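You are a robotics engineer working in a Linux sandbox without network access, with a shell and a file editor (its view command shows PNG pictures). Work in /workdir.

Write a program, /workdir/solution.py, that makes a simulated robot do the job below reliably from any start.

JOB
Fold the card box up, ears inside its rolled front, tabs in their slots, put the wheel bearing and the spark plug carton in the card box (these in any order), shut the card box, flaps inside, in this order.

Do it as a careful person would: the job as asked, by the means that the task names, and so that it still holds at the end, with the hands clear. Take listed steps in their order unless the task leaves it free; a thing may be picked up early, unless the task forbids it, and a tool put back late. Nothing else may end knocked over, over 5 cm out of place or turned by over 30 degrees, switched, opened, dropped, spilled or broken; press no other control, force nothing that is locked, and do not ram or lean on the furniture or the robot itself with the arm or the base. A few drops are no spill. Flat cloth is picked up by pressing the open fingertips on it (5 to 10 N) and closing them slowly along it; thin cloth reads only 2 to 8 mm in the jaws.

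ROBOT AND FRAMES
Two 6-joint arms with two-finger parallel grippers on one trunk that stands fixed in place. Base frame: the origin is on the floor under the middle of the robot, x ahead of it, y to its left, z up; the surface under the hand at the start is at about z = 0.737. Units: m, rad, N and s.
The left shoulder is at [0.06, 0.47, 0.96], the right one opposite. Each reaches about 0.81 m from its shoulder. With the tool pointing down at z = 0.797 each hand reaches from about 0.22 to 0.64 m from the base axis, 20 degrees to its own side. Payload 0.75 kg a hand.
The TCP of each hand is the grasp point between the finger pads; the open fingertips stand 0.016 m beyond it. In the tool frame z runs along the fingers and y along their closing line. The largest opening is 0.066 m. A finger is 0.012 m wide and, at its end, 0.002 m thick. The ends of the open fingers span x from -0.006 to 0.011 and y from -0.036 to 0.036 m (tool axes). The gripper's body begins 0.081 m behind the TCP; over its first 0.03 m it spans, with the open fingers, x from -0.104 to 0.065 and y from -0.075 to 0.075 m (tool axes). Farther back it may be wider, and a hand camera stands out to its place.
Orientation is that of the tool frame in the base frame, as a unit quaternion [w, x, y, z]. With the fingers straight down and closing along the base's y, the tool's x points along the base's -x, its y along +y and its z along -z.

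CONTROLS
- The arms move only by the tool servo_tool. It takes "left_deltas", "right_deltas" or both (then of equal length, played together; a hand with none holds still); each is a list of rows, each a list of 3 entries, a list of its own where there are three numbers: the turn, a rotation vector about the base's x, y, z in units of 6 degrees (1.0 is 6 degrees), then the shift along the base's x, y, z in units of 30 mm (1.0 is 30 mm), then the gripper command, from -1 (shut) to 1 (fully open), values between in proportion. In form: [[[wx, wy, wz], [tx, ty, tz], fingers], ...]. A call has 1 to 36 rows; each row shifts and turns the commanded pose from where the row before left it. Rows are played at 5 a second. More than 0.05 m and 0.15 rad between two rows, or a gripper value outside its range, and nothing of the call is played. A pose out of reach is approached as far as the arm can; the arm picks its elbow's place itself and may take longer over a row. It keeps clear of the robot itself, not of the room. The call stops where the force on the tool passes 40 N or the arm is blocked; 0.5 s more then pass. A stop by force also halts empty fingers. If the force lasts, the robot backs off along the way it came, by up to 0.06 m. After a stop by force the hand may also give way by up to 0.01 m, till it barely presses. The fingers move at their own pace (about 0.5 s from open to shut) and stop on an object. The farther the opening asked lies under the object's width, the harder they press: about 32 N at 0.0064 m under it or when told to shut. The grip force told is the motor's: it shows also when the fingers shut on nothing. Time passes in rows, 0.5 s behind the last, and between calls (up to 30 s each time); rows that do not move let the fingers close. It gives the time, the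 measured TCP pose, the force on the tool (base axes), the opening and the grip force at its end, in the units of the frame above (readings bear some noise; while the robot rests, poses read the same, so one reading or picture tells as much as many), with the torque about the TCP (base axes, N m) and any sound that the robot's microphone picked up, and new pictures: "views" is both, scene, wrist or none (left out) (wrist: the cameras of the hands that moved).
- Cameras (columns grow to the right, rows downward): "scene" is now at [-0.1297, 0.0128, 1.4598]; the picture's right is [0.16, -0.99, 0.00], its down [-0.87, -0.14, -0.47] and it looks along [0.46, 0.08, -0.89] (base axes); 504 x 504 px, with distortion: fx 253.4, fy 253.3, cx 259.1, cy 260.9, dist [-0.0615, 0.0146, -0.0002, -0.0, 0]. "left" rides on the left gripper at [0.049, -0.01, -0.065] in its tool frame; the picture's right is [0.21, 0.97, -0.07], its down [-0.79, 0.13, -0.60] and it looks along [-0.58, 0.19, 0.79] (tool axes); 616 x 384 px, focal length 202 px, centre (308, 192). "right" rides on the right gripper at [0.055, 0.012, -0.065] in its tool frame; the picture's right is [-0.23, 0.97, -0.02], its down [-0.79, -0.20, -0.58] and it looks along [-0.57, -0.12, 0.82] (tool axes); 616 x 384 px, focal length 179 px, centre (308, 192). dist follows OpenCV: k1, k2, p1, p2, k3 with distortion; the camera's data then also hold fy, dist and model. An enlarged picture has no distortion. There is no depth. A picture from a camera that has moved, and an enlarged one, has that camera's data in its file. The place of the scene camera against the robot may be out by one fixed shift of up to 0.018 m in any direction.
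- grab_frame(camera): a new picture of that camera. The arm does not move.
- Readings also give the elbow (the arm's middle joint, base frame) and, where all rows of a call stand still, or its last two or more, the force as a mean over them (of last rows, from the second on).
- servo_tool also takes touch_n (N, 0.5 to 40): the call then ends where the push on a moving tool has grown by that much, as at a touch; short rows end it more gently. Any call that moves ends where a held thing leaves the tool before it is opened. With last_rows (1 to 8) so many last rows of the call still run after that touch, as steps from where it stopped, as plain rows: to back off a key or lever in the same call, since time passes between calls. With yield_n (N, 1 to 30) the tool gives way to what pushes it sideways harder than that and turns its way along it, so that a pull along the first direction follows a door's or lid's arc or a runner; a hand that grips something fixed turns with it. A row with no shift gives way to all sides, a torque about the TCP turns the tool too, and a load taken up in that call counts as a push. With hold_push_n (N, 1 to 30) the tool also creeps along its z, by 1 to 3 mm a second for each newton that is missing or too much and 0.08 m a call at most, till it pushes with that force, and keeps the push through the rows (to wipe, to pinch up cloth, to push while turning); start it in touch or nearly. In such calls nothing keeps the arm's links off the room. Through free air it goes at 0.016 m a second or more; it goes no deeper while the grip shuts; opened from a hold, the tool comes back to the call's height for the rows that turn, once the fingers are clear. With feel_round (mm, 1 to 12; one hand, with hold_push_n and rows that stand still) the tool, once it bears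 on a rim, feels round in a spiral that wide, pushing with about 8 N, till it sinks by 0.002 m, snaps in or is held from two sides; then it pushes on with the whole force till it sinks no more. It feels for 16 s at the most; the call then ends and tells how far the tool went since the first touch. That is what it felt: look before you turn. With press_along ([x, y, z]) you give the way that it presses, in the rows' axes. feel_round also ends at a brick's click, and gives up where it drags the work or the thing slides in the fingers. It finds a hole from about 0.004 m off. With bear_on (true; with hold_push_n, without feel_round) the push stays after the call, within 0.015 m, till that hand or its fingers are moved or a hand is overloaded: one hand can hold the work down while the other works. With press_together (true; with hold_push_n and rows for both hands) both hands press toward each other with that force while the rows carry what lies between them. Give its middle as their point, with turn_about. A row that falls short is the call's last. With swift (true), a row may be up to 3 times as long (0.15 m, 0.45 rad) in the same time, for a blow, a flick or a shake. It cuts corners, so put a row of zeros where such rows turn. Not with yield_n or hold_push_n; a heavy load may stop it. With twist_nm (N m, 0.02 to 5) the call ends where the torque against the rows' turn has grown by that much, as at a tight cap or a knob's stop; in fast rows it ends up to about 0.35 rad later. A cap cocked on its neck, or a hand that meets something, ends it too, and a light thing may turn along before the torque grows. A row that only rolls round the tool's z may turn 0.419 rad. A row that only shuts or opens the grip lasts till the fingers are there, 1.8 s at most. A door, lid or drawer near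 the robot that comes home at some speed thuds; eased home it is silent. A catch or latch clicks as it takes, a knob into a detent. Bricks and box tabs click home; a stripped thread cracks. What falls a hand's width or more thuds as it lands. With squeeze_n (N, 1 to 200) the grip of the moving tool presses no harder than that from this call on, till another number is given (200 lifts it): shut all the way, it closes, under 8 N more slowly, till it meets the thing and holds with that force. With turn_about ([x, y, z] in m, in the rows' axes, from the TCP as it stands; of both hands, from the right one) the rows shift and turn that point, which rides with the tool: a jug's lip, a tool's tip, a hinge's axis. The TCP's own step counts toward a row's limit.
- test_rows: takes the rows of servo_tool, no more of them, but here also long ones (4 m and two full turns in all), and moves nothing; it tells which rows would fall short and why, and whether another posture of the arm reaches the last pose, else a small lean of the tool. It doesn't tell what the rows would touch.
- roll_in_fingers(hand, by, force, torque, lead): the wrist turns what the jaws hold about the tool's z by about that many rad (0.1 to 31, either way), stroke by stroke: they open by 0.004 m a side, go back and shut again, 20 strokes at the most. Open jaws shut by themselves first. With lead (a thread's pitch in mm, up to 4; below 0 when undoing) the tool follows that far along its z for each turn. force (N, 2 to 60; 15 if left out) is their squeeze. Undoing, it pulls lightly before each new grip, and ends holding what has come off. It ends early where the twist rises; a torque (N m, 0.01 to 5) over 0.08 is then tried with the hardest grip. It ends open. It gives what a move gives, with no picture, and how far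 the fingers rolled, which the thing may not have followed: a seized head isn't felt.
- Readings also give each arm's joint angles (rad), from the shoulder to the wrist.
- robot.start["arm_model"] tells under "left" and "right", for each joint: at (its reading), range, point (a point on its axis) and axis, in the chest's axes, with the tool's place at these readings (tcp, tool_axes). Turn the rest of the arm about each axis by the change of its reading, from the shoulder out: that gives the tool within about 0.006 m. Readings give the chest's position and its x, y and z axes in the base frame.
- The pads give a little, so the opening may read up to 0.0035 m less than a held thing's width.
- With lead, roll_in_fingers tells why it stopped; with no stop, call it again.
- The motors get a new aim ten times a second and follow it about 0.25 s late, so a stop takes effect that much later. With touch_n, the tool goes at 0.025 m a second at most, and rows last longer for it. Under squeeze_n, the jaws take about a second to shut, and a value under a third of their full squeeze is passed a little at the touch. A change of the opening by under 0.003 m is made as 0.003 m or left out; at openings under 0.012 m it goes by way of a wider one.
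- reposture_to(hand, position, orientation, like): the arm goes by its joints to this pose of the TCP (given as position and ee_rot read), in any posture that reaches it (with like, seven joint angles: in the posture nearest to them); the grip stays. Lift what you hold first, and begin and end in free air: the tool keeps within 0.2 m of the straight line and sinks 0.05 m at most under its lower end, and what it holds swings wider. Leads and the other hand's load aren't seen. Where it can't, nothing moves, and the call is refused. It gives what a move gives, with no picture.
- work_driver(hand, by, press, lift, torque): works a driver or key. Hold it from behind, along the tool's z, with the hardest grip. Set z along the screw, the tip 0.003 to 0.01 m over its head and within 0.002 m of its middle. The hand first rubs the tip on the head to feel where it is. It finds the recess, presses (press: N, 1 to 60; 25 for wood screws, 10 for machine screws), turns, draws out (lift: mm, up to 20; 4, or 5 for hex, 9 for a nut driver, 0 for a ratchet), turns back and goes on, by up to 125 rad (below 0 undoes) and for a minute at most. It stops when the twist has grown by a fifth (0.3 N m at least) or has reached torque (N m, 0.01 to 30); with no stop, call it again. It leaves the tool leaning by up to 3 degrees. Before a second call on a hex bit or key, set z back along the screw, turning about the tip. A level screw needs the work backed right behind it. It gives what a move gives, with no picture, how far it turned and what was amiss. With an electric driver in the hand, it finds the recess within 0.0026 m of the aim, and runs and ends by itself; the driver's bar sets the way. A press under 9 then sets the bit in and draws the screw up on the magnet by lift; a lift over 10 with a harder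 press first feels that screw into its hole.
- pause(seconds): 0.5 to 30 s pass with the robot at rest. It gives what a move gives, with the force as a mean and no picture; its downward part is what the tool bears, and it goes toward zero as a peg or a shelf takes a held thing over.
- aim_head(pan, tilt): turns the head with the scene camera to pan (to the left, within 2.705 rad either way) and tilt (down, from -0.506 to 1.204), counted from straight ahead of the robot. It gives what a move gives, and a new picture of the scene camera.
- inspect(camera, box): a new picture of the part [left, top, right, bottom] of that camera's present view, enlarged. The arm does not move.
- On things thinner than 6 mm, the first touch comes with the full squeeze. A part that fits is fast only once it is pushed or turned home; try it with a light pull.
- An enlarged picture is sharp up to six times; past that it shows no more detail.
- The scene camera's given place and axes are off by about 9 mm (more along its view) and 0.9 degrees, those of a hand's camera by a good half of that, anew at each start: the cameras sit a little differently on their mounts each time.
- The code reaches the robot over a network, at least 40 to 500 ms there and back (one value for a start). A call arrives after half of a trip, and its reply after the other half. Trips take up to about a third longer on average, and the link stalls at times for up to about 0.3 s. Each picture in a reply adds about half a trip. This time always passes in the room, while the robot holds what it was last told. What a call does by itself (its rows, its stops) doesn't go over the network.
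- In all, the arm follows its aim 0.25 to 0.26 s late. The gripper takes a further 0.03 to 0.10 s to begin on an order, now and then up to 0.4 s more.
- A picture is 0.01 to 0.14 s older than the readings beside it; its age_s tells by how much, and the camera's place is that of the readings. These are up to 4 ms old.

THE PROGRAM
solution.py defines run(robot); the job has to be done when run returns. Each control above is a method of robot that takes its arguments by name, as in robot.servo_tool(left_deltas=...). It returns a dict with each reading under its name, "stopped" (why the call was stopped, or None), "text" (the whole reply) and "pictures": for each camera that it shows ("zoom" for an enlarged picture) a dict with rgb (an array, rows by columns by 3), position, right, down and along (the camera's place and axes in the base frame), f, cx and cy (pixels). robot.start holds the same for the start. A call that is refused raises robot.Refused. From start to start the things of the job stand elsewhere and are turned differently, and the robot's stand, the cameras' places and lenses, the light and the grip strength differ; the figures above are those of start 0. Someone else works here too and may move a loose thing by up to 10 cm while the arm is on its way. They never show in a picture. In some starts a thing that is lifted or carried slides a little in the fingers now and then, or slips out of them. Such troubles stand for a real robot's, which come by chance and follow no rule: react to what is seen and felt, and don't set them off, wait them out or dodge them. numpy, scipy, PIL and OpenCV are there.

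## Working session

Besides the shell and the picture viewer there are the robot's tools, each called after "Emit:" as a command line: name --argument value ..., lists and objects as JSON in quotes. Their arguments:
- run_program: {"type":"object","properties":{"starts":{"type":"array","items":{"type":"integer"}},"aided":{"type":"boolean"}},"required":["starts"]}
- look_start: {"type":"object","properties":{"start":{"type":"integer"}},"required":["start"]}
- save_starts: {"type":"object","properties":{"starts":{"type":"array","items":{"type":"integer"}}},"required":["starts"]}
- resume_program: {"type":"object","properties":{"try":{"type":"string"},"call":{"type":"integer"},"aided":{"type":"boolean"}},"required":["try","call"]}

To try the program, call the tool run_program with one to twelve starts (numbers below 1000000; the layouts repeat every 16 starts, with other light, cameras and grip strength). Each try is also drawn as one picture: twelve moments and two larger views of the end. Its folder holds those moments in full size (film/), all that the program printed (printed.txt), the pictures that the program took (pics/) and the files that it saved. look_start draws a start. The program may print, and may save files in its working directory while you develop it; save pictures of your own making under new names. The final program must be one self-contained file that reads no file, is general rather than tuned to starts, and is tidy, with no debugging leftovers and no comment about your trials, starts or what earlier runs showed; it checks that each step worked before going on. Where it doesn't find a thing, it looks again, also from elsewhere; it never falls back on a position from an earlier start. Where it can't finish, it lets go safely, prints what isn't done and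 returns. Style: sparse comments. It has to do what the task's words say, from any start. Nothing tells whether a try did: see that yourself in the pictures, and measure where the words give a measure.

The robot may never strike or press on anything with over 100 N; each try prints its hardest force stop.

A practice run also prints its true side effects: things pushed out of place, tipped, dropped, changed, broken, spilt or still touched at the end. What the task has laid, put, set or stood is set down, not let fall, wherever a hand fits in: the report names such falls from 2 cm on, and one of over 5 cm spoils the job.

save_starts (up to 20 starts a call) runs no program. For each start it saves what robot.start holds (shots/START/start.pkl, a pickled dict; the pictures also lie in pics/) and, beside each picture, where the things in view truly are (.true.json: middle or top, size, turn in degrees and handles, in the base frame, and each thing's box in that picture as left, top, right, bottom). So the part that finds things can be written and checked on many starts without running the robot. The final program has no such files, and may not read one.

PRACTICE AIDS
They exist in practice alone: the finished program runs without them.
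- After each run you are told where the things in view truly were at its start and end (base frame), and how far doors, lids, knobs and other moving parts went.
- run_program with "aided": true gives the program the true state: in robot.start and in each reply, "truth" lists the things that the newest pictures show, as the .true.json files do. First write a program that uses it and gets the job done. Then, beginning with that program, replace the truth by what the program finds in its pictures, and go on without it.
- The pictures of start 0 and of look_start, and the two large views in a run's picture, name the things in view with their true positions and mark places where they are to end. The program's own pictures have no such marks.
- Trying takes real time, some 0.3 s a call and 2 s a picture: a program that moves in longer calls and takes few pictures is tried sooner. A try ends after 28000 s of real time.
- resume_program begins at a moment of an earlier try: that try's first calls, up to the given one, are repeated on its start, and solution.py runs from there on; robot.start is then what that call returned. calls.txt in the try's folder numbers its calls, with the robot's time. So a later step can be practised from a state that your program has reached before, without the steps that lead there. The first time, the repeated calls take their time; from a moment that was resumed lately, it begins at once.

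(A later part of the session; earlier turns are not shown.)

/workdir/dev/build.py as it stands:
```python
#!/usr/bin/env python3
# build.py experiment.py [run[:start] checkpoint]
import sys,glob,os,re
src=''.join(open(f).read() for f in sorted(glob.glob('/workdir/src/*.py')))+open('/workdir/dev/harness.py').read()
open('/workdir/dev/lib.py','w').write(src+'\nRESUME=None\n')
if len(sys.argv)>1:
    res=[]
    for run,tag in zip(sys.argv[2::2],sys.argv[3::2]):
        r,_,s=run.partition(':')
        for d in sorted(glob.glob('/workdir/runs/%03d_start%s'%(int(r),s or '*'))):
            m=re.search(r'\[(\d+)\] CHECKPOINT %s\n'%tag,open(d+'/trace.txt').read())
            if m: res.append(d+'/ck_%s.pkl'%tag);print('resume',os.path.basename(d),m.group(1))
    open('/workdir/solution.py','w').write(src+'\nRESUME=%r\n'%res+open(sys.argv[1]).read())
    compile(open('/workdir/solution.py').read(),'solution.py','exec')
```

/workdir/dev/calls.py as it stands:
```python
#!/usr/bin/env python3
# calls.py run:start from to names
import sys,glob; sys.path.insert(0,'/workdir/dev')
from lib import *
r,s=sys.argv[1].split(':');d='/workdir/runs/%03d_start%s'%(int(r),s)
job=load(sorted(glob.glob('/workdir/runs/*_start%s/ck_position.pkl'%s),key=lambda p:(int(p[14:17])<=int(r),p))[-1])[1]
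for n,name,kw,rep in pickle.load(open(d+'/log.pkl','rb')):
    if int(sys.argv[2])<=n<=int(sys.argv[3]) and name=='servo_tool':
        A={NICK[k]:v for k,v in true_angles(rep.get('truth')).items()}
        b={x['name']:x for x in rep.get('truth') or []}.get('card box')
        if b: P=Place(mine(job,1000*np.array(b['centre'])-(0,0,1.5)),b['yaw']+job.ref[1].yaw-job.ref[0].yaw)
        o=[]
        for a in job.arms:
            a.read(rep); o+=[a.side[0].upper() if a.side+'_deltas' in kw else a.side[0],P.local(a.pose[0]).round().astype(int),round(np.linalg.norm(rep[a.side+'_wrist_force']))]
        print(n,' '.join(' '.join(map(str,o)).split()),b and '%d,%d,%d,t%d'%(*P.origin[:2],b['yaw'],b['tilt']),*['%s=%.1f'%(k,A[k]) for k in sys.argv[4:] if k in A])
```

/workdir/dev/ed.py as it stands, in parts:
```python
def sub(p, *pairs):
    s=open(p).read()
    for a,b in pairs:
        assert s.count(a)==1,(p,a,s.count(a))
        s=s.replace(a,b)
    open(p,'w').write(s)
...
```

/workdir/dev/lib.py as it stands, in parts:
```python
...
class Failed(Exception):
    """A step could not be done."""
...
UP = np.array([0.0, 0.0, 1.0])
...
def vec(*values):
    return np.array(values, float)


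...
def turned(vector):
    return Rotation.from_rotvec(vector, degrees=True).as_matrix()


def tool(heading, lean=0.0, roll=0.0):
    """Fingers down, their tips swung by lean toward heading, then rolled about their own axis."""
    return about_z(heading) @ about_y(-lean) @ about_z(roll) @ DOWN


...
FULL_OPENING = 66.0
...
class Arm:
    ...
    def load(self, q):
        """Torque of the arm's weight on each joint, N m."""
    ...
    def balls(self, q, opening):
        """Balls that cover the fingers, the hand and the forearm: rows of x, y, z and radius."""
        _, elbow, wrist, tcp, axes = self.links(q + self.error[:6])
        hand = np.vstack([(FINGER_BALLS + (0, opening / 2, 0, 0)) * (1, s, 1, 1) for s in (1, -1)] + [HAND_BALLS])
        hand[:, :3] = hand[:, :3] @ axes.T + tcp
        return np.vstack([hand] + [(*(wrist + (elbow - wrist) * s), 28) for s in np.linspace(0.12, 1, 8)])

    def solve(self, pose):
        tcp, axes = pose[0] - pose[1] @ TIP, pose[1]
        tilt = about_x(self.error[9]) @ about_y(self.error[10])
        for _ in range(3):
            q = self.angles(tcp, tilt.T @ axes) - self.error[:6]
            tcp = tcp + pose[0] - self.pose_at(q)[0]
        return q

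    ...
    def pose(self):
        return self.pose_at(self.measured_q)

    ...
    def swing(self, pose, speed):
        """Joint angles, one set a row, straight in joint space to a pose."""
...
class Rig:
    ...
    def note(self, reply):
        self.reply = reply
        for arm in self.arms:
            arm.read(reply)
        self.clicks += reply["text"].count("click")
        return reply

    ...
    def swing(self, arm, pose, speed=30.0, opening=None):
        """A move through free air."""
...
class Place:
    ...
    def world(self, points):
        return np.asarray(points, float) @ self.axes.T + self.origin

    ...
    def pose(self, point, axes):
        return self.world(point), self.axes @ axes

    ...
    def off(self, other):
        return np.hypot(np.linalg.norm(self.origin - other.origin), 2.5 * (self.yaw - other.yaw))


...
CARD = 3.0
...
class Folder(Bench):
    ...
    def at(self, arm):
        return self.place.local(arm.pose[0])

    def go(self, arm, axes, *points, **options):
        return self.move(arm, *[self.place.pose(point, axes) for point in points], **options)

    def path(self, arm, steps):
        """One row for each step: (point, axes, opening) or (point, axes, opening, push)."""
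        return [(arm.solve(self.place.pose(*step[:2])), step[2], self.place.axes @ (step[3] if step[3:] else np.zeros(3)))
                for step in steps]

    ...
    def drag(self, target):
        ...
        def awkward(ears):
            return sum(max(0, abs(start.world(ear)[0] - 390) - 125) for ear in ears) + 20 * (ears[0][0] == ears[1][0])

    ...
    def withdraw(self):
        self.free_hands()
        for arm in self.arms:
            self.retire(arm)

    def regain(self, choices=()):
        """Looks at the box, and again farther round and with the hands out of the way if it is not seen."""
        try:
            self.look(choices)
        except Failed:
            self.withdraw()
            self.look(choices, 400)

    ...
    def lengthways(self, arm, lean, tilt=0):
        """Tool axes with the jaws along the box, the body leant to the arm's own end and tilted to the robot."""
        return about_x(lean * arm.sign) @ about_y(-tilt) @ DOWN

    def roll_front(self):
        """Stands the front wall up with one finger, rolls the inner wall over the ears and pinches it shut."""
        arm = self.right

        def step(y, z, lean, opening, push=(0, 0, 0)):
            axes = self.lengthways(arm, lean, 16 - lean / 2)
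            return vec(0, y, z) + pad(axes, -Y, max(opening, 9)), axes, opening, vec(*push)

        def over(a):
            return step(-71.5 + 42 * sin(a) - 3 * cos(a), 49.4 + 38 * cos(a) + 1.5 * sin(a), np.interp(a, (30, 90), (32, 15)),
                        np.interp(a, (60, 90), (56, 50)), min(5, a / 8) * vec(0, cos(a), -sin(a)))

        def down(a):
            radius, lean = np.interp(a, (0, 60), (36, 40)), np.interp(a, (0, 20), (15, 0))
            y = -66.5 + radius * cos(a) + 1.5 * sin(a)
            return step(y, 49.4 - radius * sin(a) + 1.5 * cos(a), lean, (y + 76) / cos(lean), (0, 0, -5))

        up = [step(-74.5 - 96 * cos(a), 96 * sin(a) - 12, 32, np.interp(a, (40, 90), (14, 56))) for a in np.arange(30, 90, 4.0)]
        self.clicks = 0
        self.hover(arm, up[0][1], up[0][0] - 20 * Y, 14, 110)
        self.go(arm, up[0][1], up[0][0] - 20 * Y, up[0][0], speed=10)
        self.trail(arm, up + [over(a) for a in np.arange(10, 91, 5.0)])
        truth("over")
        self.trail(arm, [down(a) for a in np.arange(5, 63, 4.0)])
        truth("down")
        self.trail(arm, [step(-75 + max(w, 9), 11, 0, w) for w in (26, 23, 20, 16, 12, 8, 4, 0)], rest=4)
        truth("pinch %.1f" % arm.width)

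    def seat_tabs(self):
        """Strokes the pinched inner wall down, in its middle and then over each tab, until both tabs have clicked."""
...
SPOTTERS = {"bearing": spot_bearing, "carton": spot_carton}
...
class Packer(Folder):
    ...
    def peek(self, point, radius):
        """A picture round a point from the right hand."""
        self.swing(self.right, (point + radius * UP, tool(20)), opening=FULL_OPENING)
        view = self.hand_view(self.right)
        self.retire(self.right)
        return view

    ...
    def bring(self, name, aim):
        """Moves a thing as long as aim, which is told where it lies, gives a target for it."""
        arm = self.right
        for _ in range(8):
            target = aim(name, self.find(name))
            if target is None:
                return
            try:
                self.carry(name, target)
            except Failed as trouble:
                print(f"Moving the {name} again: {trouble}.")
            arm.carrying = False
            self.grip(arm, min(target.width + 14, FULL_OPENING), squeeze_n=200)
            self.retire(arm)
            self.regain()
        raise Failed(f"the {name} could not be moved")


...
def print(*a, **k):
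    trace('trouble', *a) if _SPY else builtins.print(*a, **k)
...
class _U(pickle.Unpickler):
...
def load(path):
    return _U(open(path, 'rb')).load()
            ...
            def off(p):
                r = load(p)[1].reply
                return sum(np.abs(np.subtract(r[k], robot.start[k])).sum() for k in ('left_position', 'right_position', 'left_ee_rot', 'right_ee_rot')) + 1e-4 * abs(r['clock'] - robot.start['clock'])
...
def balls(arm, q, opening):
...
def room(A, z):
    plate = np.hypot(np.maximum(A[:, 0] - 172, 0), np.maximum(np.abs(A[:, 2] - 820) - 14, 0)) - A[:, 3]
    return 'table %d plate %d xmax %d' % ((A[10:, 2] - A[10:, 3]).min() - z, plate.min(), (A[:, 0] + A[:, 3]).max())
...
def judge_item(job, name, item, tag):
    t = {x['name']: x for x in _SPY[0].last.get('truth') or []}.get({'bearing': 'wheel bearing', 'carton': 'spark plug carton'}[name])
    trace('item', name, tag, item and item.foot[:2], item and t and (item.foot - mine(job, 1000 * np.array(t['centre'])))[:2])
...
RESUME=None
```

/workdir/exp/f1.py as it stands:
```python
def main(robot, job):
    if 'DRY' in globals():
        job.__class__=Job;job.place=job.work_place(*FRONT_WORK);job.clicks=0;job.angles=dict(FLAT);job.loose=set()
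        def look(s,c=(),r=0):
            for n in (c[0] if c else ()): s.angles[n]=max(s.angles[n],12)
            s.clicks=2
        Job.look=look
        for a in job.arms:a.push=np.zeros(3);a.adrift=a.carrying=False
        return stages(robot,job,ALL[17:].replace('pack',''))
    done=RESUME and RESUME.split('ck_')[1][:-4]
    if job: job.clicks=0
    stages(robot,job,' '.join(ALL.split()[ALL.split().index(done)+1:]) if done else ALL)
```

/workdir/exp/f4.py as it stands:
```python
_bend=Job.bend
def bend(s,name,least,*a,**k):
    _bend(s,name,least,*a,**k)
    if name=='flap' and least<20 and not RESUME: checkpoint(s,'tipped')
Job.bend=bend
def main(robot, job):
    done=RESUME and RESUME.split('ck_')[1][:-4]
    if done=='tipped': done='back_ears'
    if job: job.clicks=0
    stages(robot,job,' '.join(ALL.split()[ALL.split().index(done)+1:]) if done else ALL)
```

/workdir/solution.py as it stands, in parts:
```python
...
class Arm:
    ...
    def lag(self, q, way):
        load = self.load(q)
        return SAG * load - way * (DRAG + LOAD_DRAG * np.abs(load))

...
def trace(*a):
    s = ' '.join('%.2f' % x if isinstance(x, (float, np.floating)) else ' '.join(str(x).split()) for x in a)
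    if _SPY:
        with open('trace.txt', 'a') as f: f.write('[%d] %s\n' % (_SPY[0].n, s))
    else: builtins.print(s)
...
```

```bash
cd /workdir && grep -n "def seat_tabs" -A20 src/40_fold.py && python3 - <<'E'
import sys; sys.path.insert(0,'dev')
from ed import *
sub('src/40_fold.py',
("""        arm = self.right
        y, axes = self.at(arm)[1], self.lengthways(arm, 0, 16)
        for x, squeeze in ((0, 4), (0, 8), (0, 12), (0, 12), (30, 12), (30, 14), (-30, 12), (-30, 14)):
""","""        arm, axes = self.right, self.lengthways(self.right, 0, 16)
        y = self.at(arm)[1] - (arm.width - 8.4) / 2
        # Tabs that jam on the bottom keep the jaws apart until the wall is eased up.
        for height in (16, 19, 22):
            if arm.width > 11:
                self.go(arm, axes, (0, y, height), speed=2, rest=3)
        for x, squeeze in ((0, 4), (0, 8), (0, 12), (0, 12), (30, 12), (30, 14), (-30, 12), (-30, 14)) * 2:
"""),
("return sum(max(0, abs(start.world(ear)[0] - 390) - 125) for ear in ears) + 20 * (ears[0][0] == ears[1][0])",
 "return sum(np.interp(start.world(ear)[0], (0, 280, 515, 1000), (840, 0, 0, 485)) for ear in ears) \\\n                + 20 * (ears[0][0] == ears[1][0])"))
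sub('src/40_fold.py',("""            return sum(np.interp(start.world(ear)[0], (0, 280, 515, 1000), (840, 0, 0, 485)) for ear in ears) \\
                + 20 * (ears[0][0] == ears[1][0])""","""            return sum(max(0, 3 * (280 - x), x - 515) for x in start.world(ears)[:, 0]) + 20 * (ears[0][0] == ears[1][0])"""))
sub('src/50_items.py',("""        self.swing(self.right, (point + radius * UP, tool(20)), opening=FULL_OPENING)
""","""        self.swing(self.right, (point + vec(-10, -25, radius), tool(55, 25)), opening=FULL_OPENING)
"""))
sub('src/60_job.py',("""            self.regain()
        raise Failed("the box does not stay within reach")""","""            self.regain()
        if self.place.off(target) >= tolerance:
            raise Failed("the box does not stay within reach")"""))
E
python3 dev/build.py; cat > dev/d15.py <<'E'
import sys,glob; sys.path.insert(0,'/workdir/dev')
from lib import *
job=load('/workdir/runs/066_start43/ck_position.pkl')[1];a=job.right
for y in (-20,-200):
    for x in (320,480):
        q=a.solve((vec(x-10,y-25,940),tool(55,25)));print(q.round(),room(a.balls(q,66),740))
seen=set()
for f in sorted(glob.glob('/workdir/runs/0[56]*/ck_prepare.pkl'))[::-1]:
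    s=int(f.split('start')[1].split('/')[0])%16
    if s in seen: continue
    seen.add(s);start=load(f)[1].place
    C=[(vec(106 * a, 94, CARD), vec(-106 * b, -96, CARD)) for a in (1, -1) for b in (1, -1)]
    old=min(C,key=lambda ears:sum(max(0, abs(start.world(ear)[0] - 390) - 125) for ear in ears) + 20 * (ears[0][0] == ears[1][0]))
    new=min(C,key=lambda ears:sum(max(0, 3 * (280 - x), x - 515) for x in start.world(ears)[:, 0]) + 20 * (ears[0][0] == ears[1][0]))
    print(s,start.world(old)[:,0].round(),'' if old is new else start.world(new)[:,0].round(),end='; ')
E
python3 dev/d15.py; grep -h "out of reach" runs/05[3-9]*/trace.txt runs/06*/trace.txt | wc -l
```

```text
277:    def seat_tabs(self):
278-        """Strokes the pinched inner wall down, in its middle and then over each tab, until both tabs have clicked."""
279-        arm = self.right
280-        y, axes = self.at(arm)[1], self.lengthways(arm, 0, 16)
281-        for x, squeeze in ((0, 4), (0, 8), (0, 12), (0, 12), (30, 12), (30, 14), (-30, 12), (-30, 14)):
282-            if abs(self.at(arm)[0] - x) > 15:
283-                self.grip(arm, 15)
284-                self.go(arm, axes, (x, y + 3, 15), speed=6, rest=1)
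285-            self.grip(arm, 0, squeeze_n=squeeze)
286-            self.trail(arm, [(vec(x, y, z), axes, 0, -1.5 * squeeze * UP) for z in np.linspace(13, 7, 6)], rest=2)
287-            truth("seat")
288-            self.press(arm, (0, 0, 0), squeeze_n=3)
289-            if self.clicks >= 2:
290-                break
291-            self.go(arm, axes, (x, y, 15), speed=3)
292-        trace("note clicks", self.clicks, x, squeeze)
293-        self.grip(arm, 24, squeeze_n=200)
294-
295-    def shift(self, arm, target):
296-        """Slides the box by the wall that the hand grips."""
297-        point, axes = self.place.local(arm.goal[0]), self.place.axes.T @ arm.goal[1]
[61. 13. 97. -2. 45. 11.] table 235 plate 151 xmax 355
[45. 32. 67.  6. 56. -9.] table 234 plate 279 xmax 516
[ 41. -12. 128.  10.  40. -17.] table 234 plate 150 xmax 355
[ 26.  12.  99.  17.  48. -35.] table 234 plate 279 xmax 516
15 [434. 250.] [434. 460.]; 11 [449. 453.] ; 9 [462. 311.] ; 8 [385. 445.] ; 1 [397. 382.] ; 0 [451. 399.] ; 14 [406. 485.] ; 13 [342. 513.] ; 12 [513. 280.] ; 10 [472. 349.] ; 7 [317. 446.] ; 3 [457. 395.] ; 6 [332. 427.] ; 2 [426. 371.] ; 5 [478. 380.] ; 4 [515. 337.] ; 6
```

```bash
cd /workdir && cat > exp/g4.py <<'E'
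def main(robot, job):
    job.__class__=Job; job.clicks=0
    d=RESUME.rsplit('/',1)[0]
    for n,name,kw,rep in pickle.load(open(d+'/log.pkl','rb')):
        if n<=robot.n or n>292: continue
        for a in job.arms:
            if name=='reposture_to' and kw['hand']==a.side:
                w,x,y,z=kw['orientation'];a.command=1000*np.array(kw['position']),Rotation.from_quat([x,y,z,w]).as_matrix()
            for t,s,g in kw.get(a.side+'_deltas',[]):
                a.command=a.command[0]+30*np.array(s),turned(6*np.array(t))@a.command[1];a.opening=(g+1)*33
    import glob
    job.place=load([f for f in sorted(glob.glob(d+'/k*_look.pkl')) if int(f.split('/k')[-1][:3])>292][0])[0][1][0]
    job.note(robot.start);left,right=job.arms
    left.q=left.turning_q=left.measured_q;left.push=vec(0,0,-21)
    axes=job.lengthways(right,0,16)
    right.q=right.turning_q=right.solve(job.place.pose(vec(0,-70.5,11),axes));right.push=np.zeros(3)
    right.way=np.sign(right.q-right.solve(job.place.pose(vec(0,-65,11),axes)))
    job.seat_tabs()
    job.withdraw()
    for y in (-20,-200):
        for x in (320,480):
            m=vec(x,y,job.place.origin[2]);v=job.peek(m,200)
            for n in SPOTTERS: judge_item(job,n,SPOTTERS[n](v,m,200),'peek')
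E
python3 dev/build.py exp/g4.py 66:43 front_ears
```

```text
resume 066_start43 235
```

Emit:
resume_program --try "066_start43" --call 292 --aided true

```text
start 43: the program ran to its end; ended at 698 s after 26 calls; force stops 0; side effects: none; picture: runs/067_start43/film.png
truly, at the start (base frame, m): card box middle [0.344, 0.068, 0.741], turned 2.0 degrees; wheel bearing middle [0.358, -0.134, 0.748], turned 15.0 degrees; card box inside top [0.344, 0.07, 0.742], turned 2.0 degrees; spark plug carton middle [0.492, -0.079, 0.75], turned 16.0 degrees; card box inner wall middle [0.349, -0.082, 0.741], turned to 0.0 degrees (shut 90.0, open 0.0); card box wall top middle [0.348, -0.055, 0.741], turned to -0.0 degrees (shut 90.0, open 0.0); card box front wall middle [0.347, -0.028, 0.741], turned to -0.0 degrees (shut 90.0, open 0.0); card box left front ear middle [0.242, -0.033, 0.741], turned to -0.0 degrees (shut 90.0, open 0.0); card box back wall middle [0.341, 0.164, 0.741], turned to -0.0 degrees (shut 90.0, open 0.0); card box right front ear middle [0.452, -0.026, 0.741], turned to -0.0 degrees (shut 90.0, open 0.0); blue fuse middle [0.474, -0.276, 0.767], turned -86.0 degrees; card box left back ear middle [0.236, 0.16, 0.741], turned to 0.0 degrees (shut 90.0, open 0.0); card box lid middle [0.339, 0.254, 0.741], turned to -0.0 degrees (shut 90.0, open 0.0); card box left side middle [0.238, 0.065, 0.741], turned to -0.0 degrees (shut 90.0, open 0.0); card box right back ear middle [0.447, 0.166, 0.741], turned to 0.0 degrees (shut 90.0, open 0.0); card box left lid wing middle [0.243, 0.254, 0.741], turned to 0.0 degrees (shut 90.0, open 0.0)
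truly, at the end (base frame, m): card box middle [0.394, 0.076, 0.741], turned -3.0 degrees; wheel bearing middle [0.402, -0.225, 0.748], turned 15.0 degrees; card box inside top [0.394, 0.078, 0.742], turned -3.0 degrees; spark plug carton middle [0.512, -0.123, 0.75], turned 16.0 degrees; red fuse middle [0.478, -0.323, 0.767], turned -86.0 degrees; blue fuse middle [0.474, -0.276, 0.767], turned -86.0 degrees; card box lid flap middle [0.409, 0.348, 0.741], turned to 0.0 degrees (shut 90.0, open 0.0); yellow fuse middle [0.539, -0.318, 0.767], turned -86.0 degrees; green fuse middle [0.536, -0.272, 0.767], turned -86.0 degrees; polishing arbor middle [0.323, 0.679, 0.778], turned -86.0 degrees; card box left lid wing middle [0.309, 0.27, 0.741], turned to 1.4 degrees (shut 90.0, open 0.0); steel flange middle [0.465, 0.655, 0.773], turned -86.0 degrees; felt wheel middle [0.403, 0.684, 0.771], turned -86.0 degrees; card box lid middle [0.404, 0.262, 0.741], turned to -0.0 degrees (shut 90.0, open 0.0); arbor holder middle [0.407, 0.684, 0.756], turned -86.0 degrees; fuse rack middle [0.569, -0.293, 0.751], turned -86.0 degrees
truly, parts that move: card box inner wall turns from 90 (shut) to 0 (open) degrees: 0 at the start, 0 to 109.4 on the way, 98.5 at the end; card box wall top turns from 90 (shut) to 0 (open) degrees: -0 at the start, -0.2 to 97.8 on the way, 80.5 at the end; card box front wall turns from 90 (shut) to 0 (open) degrees: -0 at the start, -0 to 90.5 on the way, 89.5 at the end; card box left front ear turns from 90 (shut) to 0 (open) degrees: -0 at the start, -25.4 to 151.6 on the way, 89.6 at the end; card box back wall turns from 90 (shut) to 0 (open) degrees: -0 at the start, -1.1 to 10.3 on the way, 0 at the end; card box right front ear turns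 from 90 (shut) to 0 (open) degrees: -0 at the start, -27.9 to 151.2 on the way, 89.6 at the end; card box left back ear turns from 90 (shut) to 0 (open) degrees: 0 at the start, -25.3 to 0.2 on the way, -11.3 at the end; card box lid turns from 90 (shut) to 0 (open) degrees: -0 at the start, -0.1 to 3.8 on the way, -0 at the end
```

```bash
cd /workdir && ./t 67 | sed -E 's/ +/ /g' | cut -c1-130; python3 dev/calls.py 67:43 0 999 FW WT IW | sed -E 's/ [lL] \[[^]]*\] [0-9]+//; s/ +/ /g' | head -22
```

```text
== 067_start43 04_23:22
238 TEXT 'heard: click click'
238 seat 395 76 741 -3 0 nS=89 fS=90 nFE=90 fFE=90 nBE=-11 fBE=-13 FW=90 WT=81 IW=100
239 note clicks 2 0 4
252 item bearing peek None None
252 item carton peek 514.5 -129.5 3.3 -1.6
255 item bearing peek None None
255 item carton peek None None
258 item bearing peek 402. -229. 1.7 -0.1
258 item carton peek 514.1 -126.5 2.9 1.4
261 item bearing peek None None
261 item carton peek 512.8 -128.5 1.5 -0.6
261 end 394 76 741 -3 0
236 R [ 0 -69 18] 8 396,72,-3,t1 FW=90.0 WT=70.7 IW=109.4
237 R [ 0 -69 18] 9 396,72,-3,t1 FW=89.9 WT=70.9 IW=109.2
238 R [ 2 -69 5] 8 396,72,-3,t0 FW=89.6 WT=80.7 IW=99.7
239 R [ 2 -69 5] 12 396,72,-3,t0 FW=89.6 WT=80.7 IW=99.7
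240 R [ 1 -69 5] 14 396,72,-3,t0 FW=89.5 WT=80.5 IW=98.5
241 r [ 2 -69 5] 13 395,72,-3,t0 FW=89.5 WT=80.5 IW=98.5
242 r [ 2 -69 5] 13 395,72,-3,t0 FW=89.5 WT=80.5 IW=98.5
243 R [ 1 -69 86] 7 395,72,-3,t0 FW=89.5 WT=80.5 IW=98.5
244 R [ 0 -70 131] 8 395,72,-3,t0 FW=89.5 WT=80.5 IW=98.5
245 R [ 12 -147 131] 17 395,72,-3,t0 FW=89.5 WT=80.5 IW=98.5
246 r [ 12 -147 131] 16 395,72,-3,t0 FW=89.5 WT=80.5 IW=98.5
247 r [ 12 -147 131] 16 395,72,-3,t0 FW=89.5 WT=80.5 IW=98.5
248 r [ 12 -147 131] 16 395,72,-3,t0 FW=89.5 WT=80.5 IW=98.5
249 R [ -39 -414 263] 12 395,72,-3,t0
250 R [ -75 -122 202] 14 395,72,-3,t0 FW=89.5 WT=80.5 IW=98.5
252 R [ -40 -412 262] 11 395,72,-3,t0
253 R [ 84 -114 203] 17 395,72,-3,t0 FW=89.5 WT=80.5 IW=98.5
255 R [ -40 -412 263] 11 395,72,-3,t0
256 R [ -67 -301 201] 12 395,72,-3,t0 FW=89.5 WT=80.5 IW=98.5
258 R [ -41 -412 260] 11 395,72,-3,t0
259 R [ 92 -292 201] 12 395,72,-3,t0 WT=80.5
261 R [ -39 -413 263] 12 395,72,-3,t0
```

```bash
cd /workdir && python3 dev/build.py exp/f1.py 47:0 position && python3 dev/dry.py | tail -1 | cut -c1-200; python3 dev/final.py; cp solution.py solution_v068.py; python3 dev/build.py exp/f4.py
cat > ss <<'E'
#!/bin/bash
# ss run : only what was out of the ordinary
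./s $1 | sed -E 's/\[[0-9]+\]SEEN [^;]*;//g; s/\[[0-9]+\]TEXT .heard: click click.;//; s/\[[0-9]+\]note lag[^;]*;//g; s/\[[0-9]+\]TEXT .stopped[^;]*;//g; s/ +/ /g; s/ the readings are from after the stop//g' | cut -c1-900
grep -h "SEEN" runs/$(printf %03d $1)*/trace.txt | awk '{print $3}' | sort -n | head -5 | xargs
E
chmod +x ss
```

```text
resume 047_start0 92
dry done, 948 s
undefined set() once ['run']
1714 lines; longest 142
```

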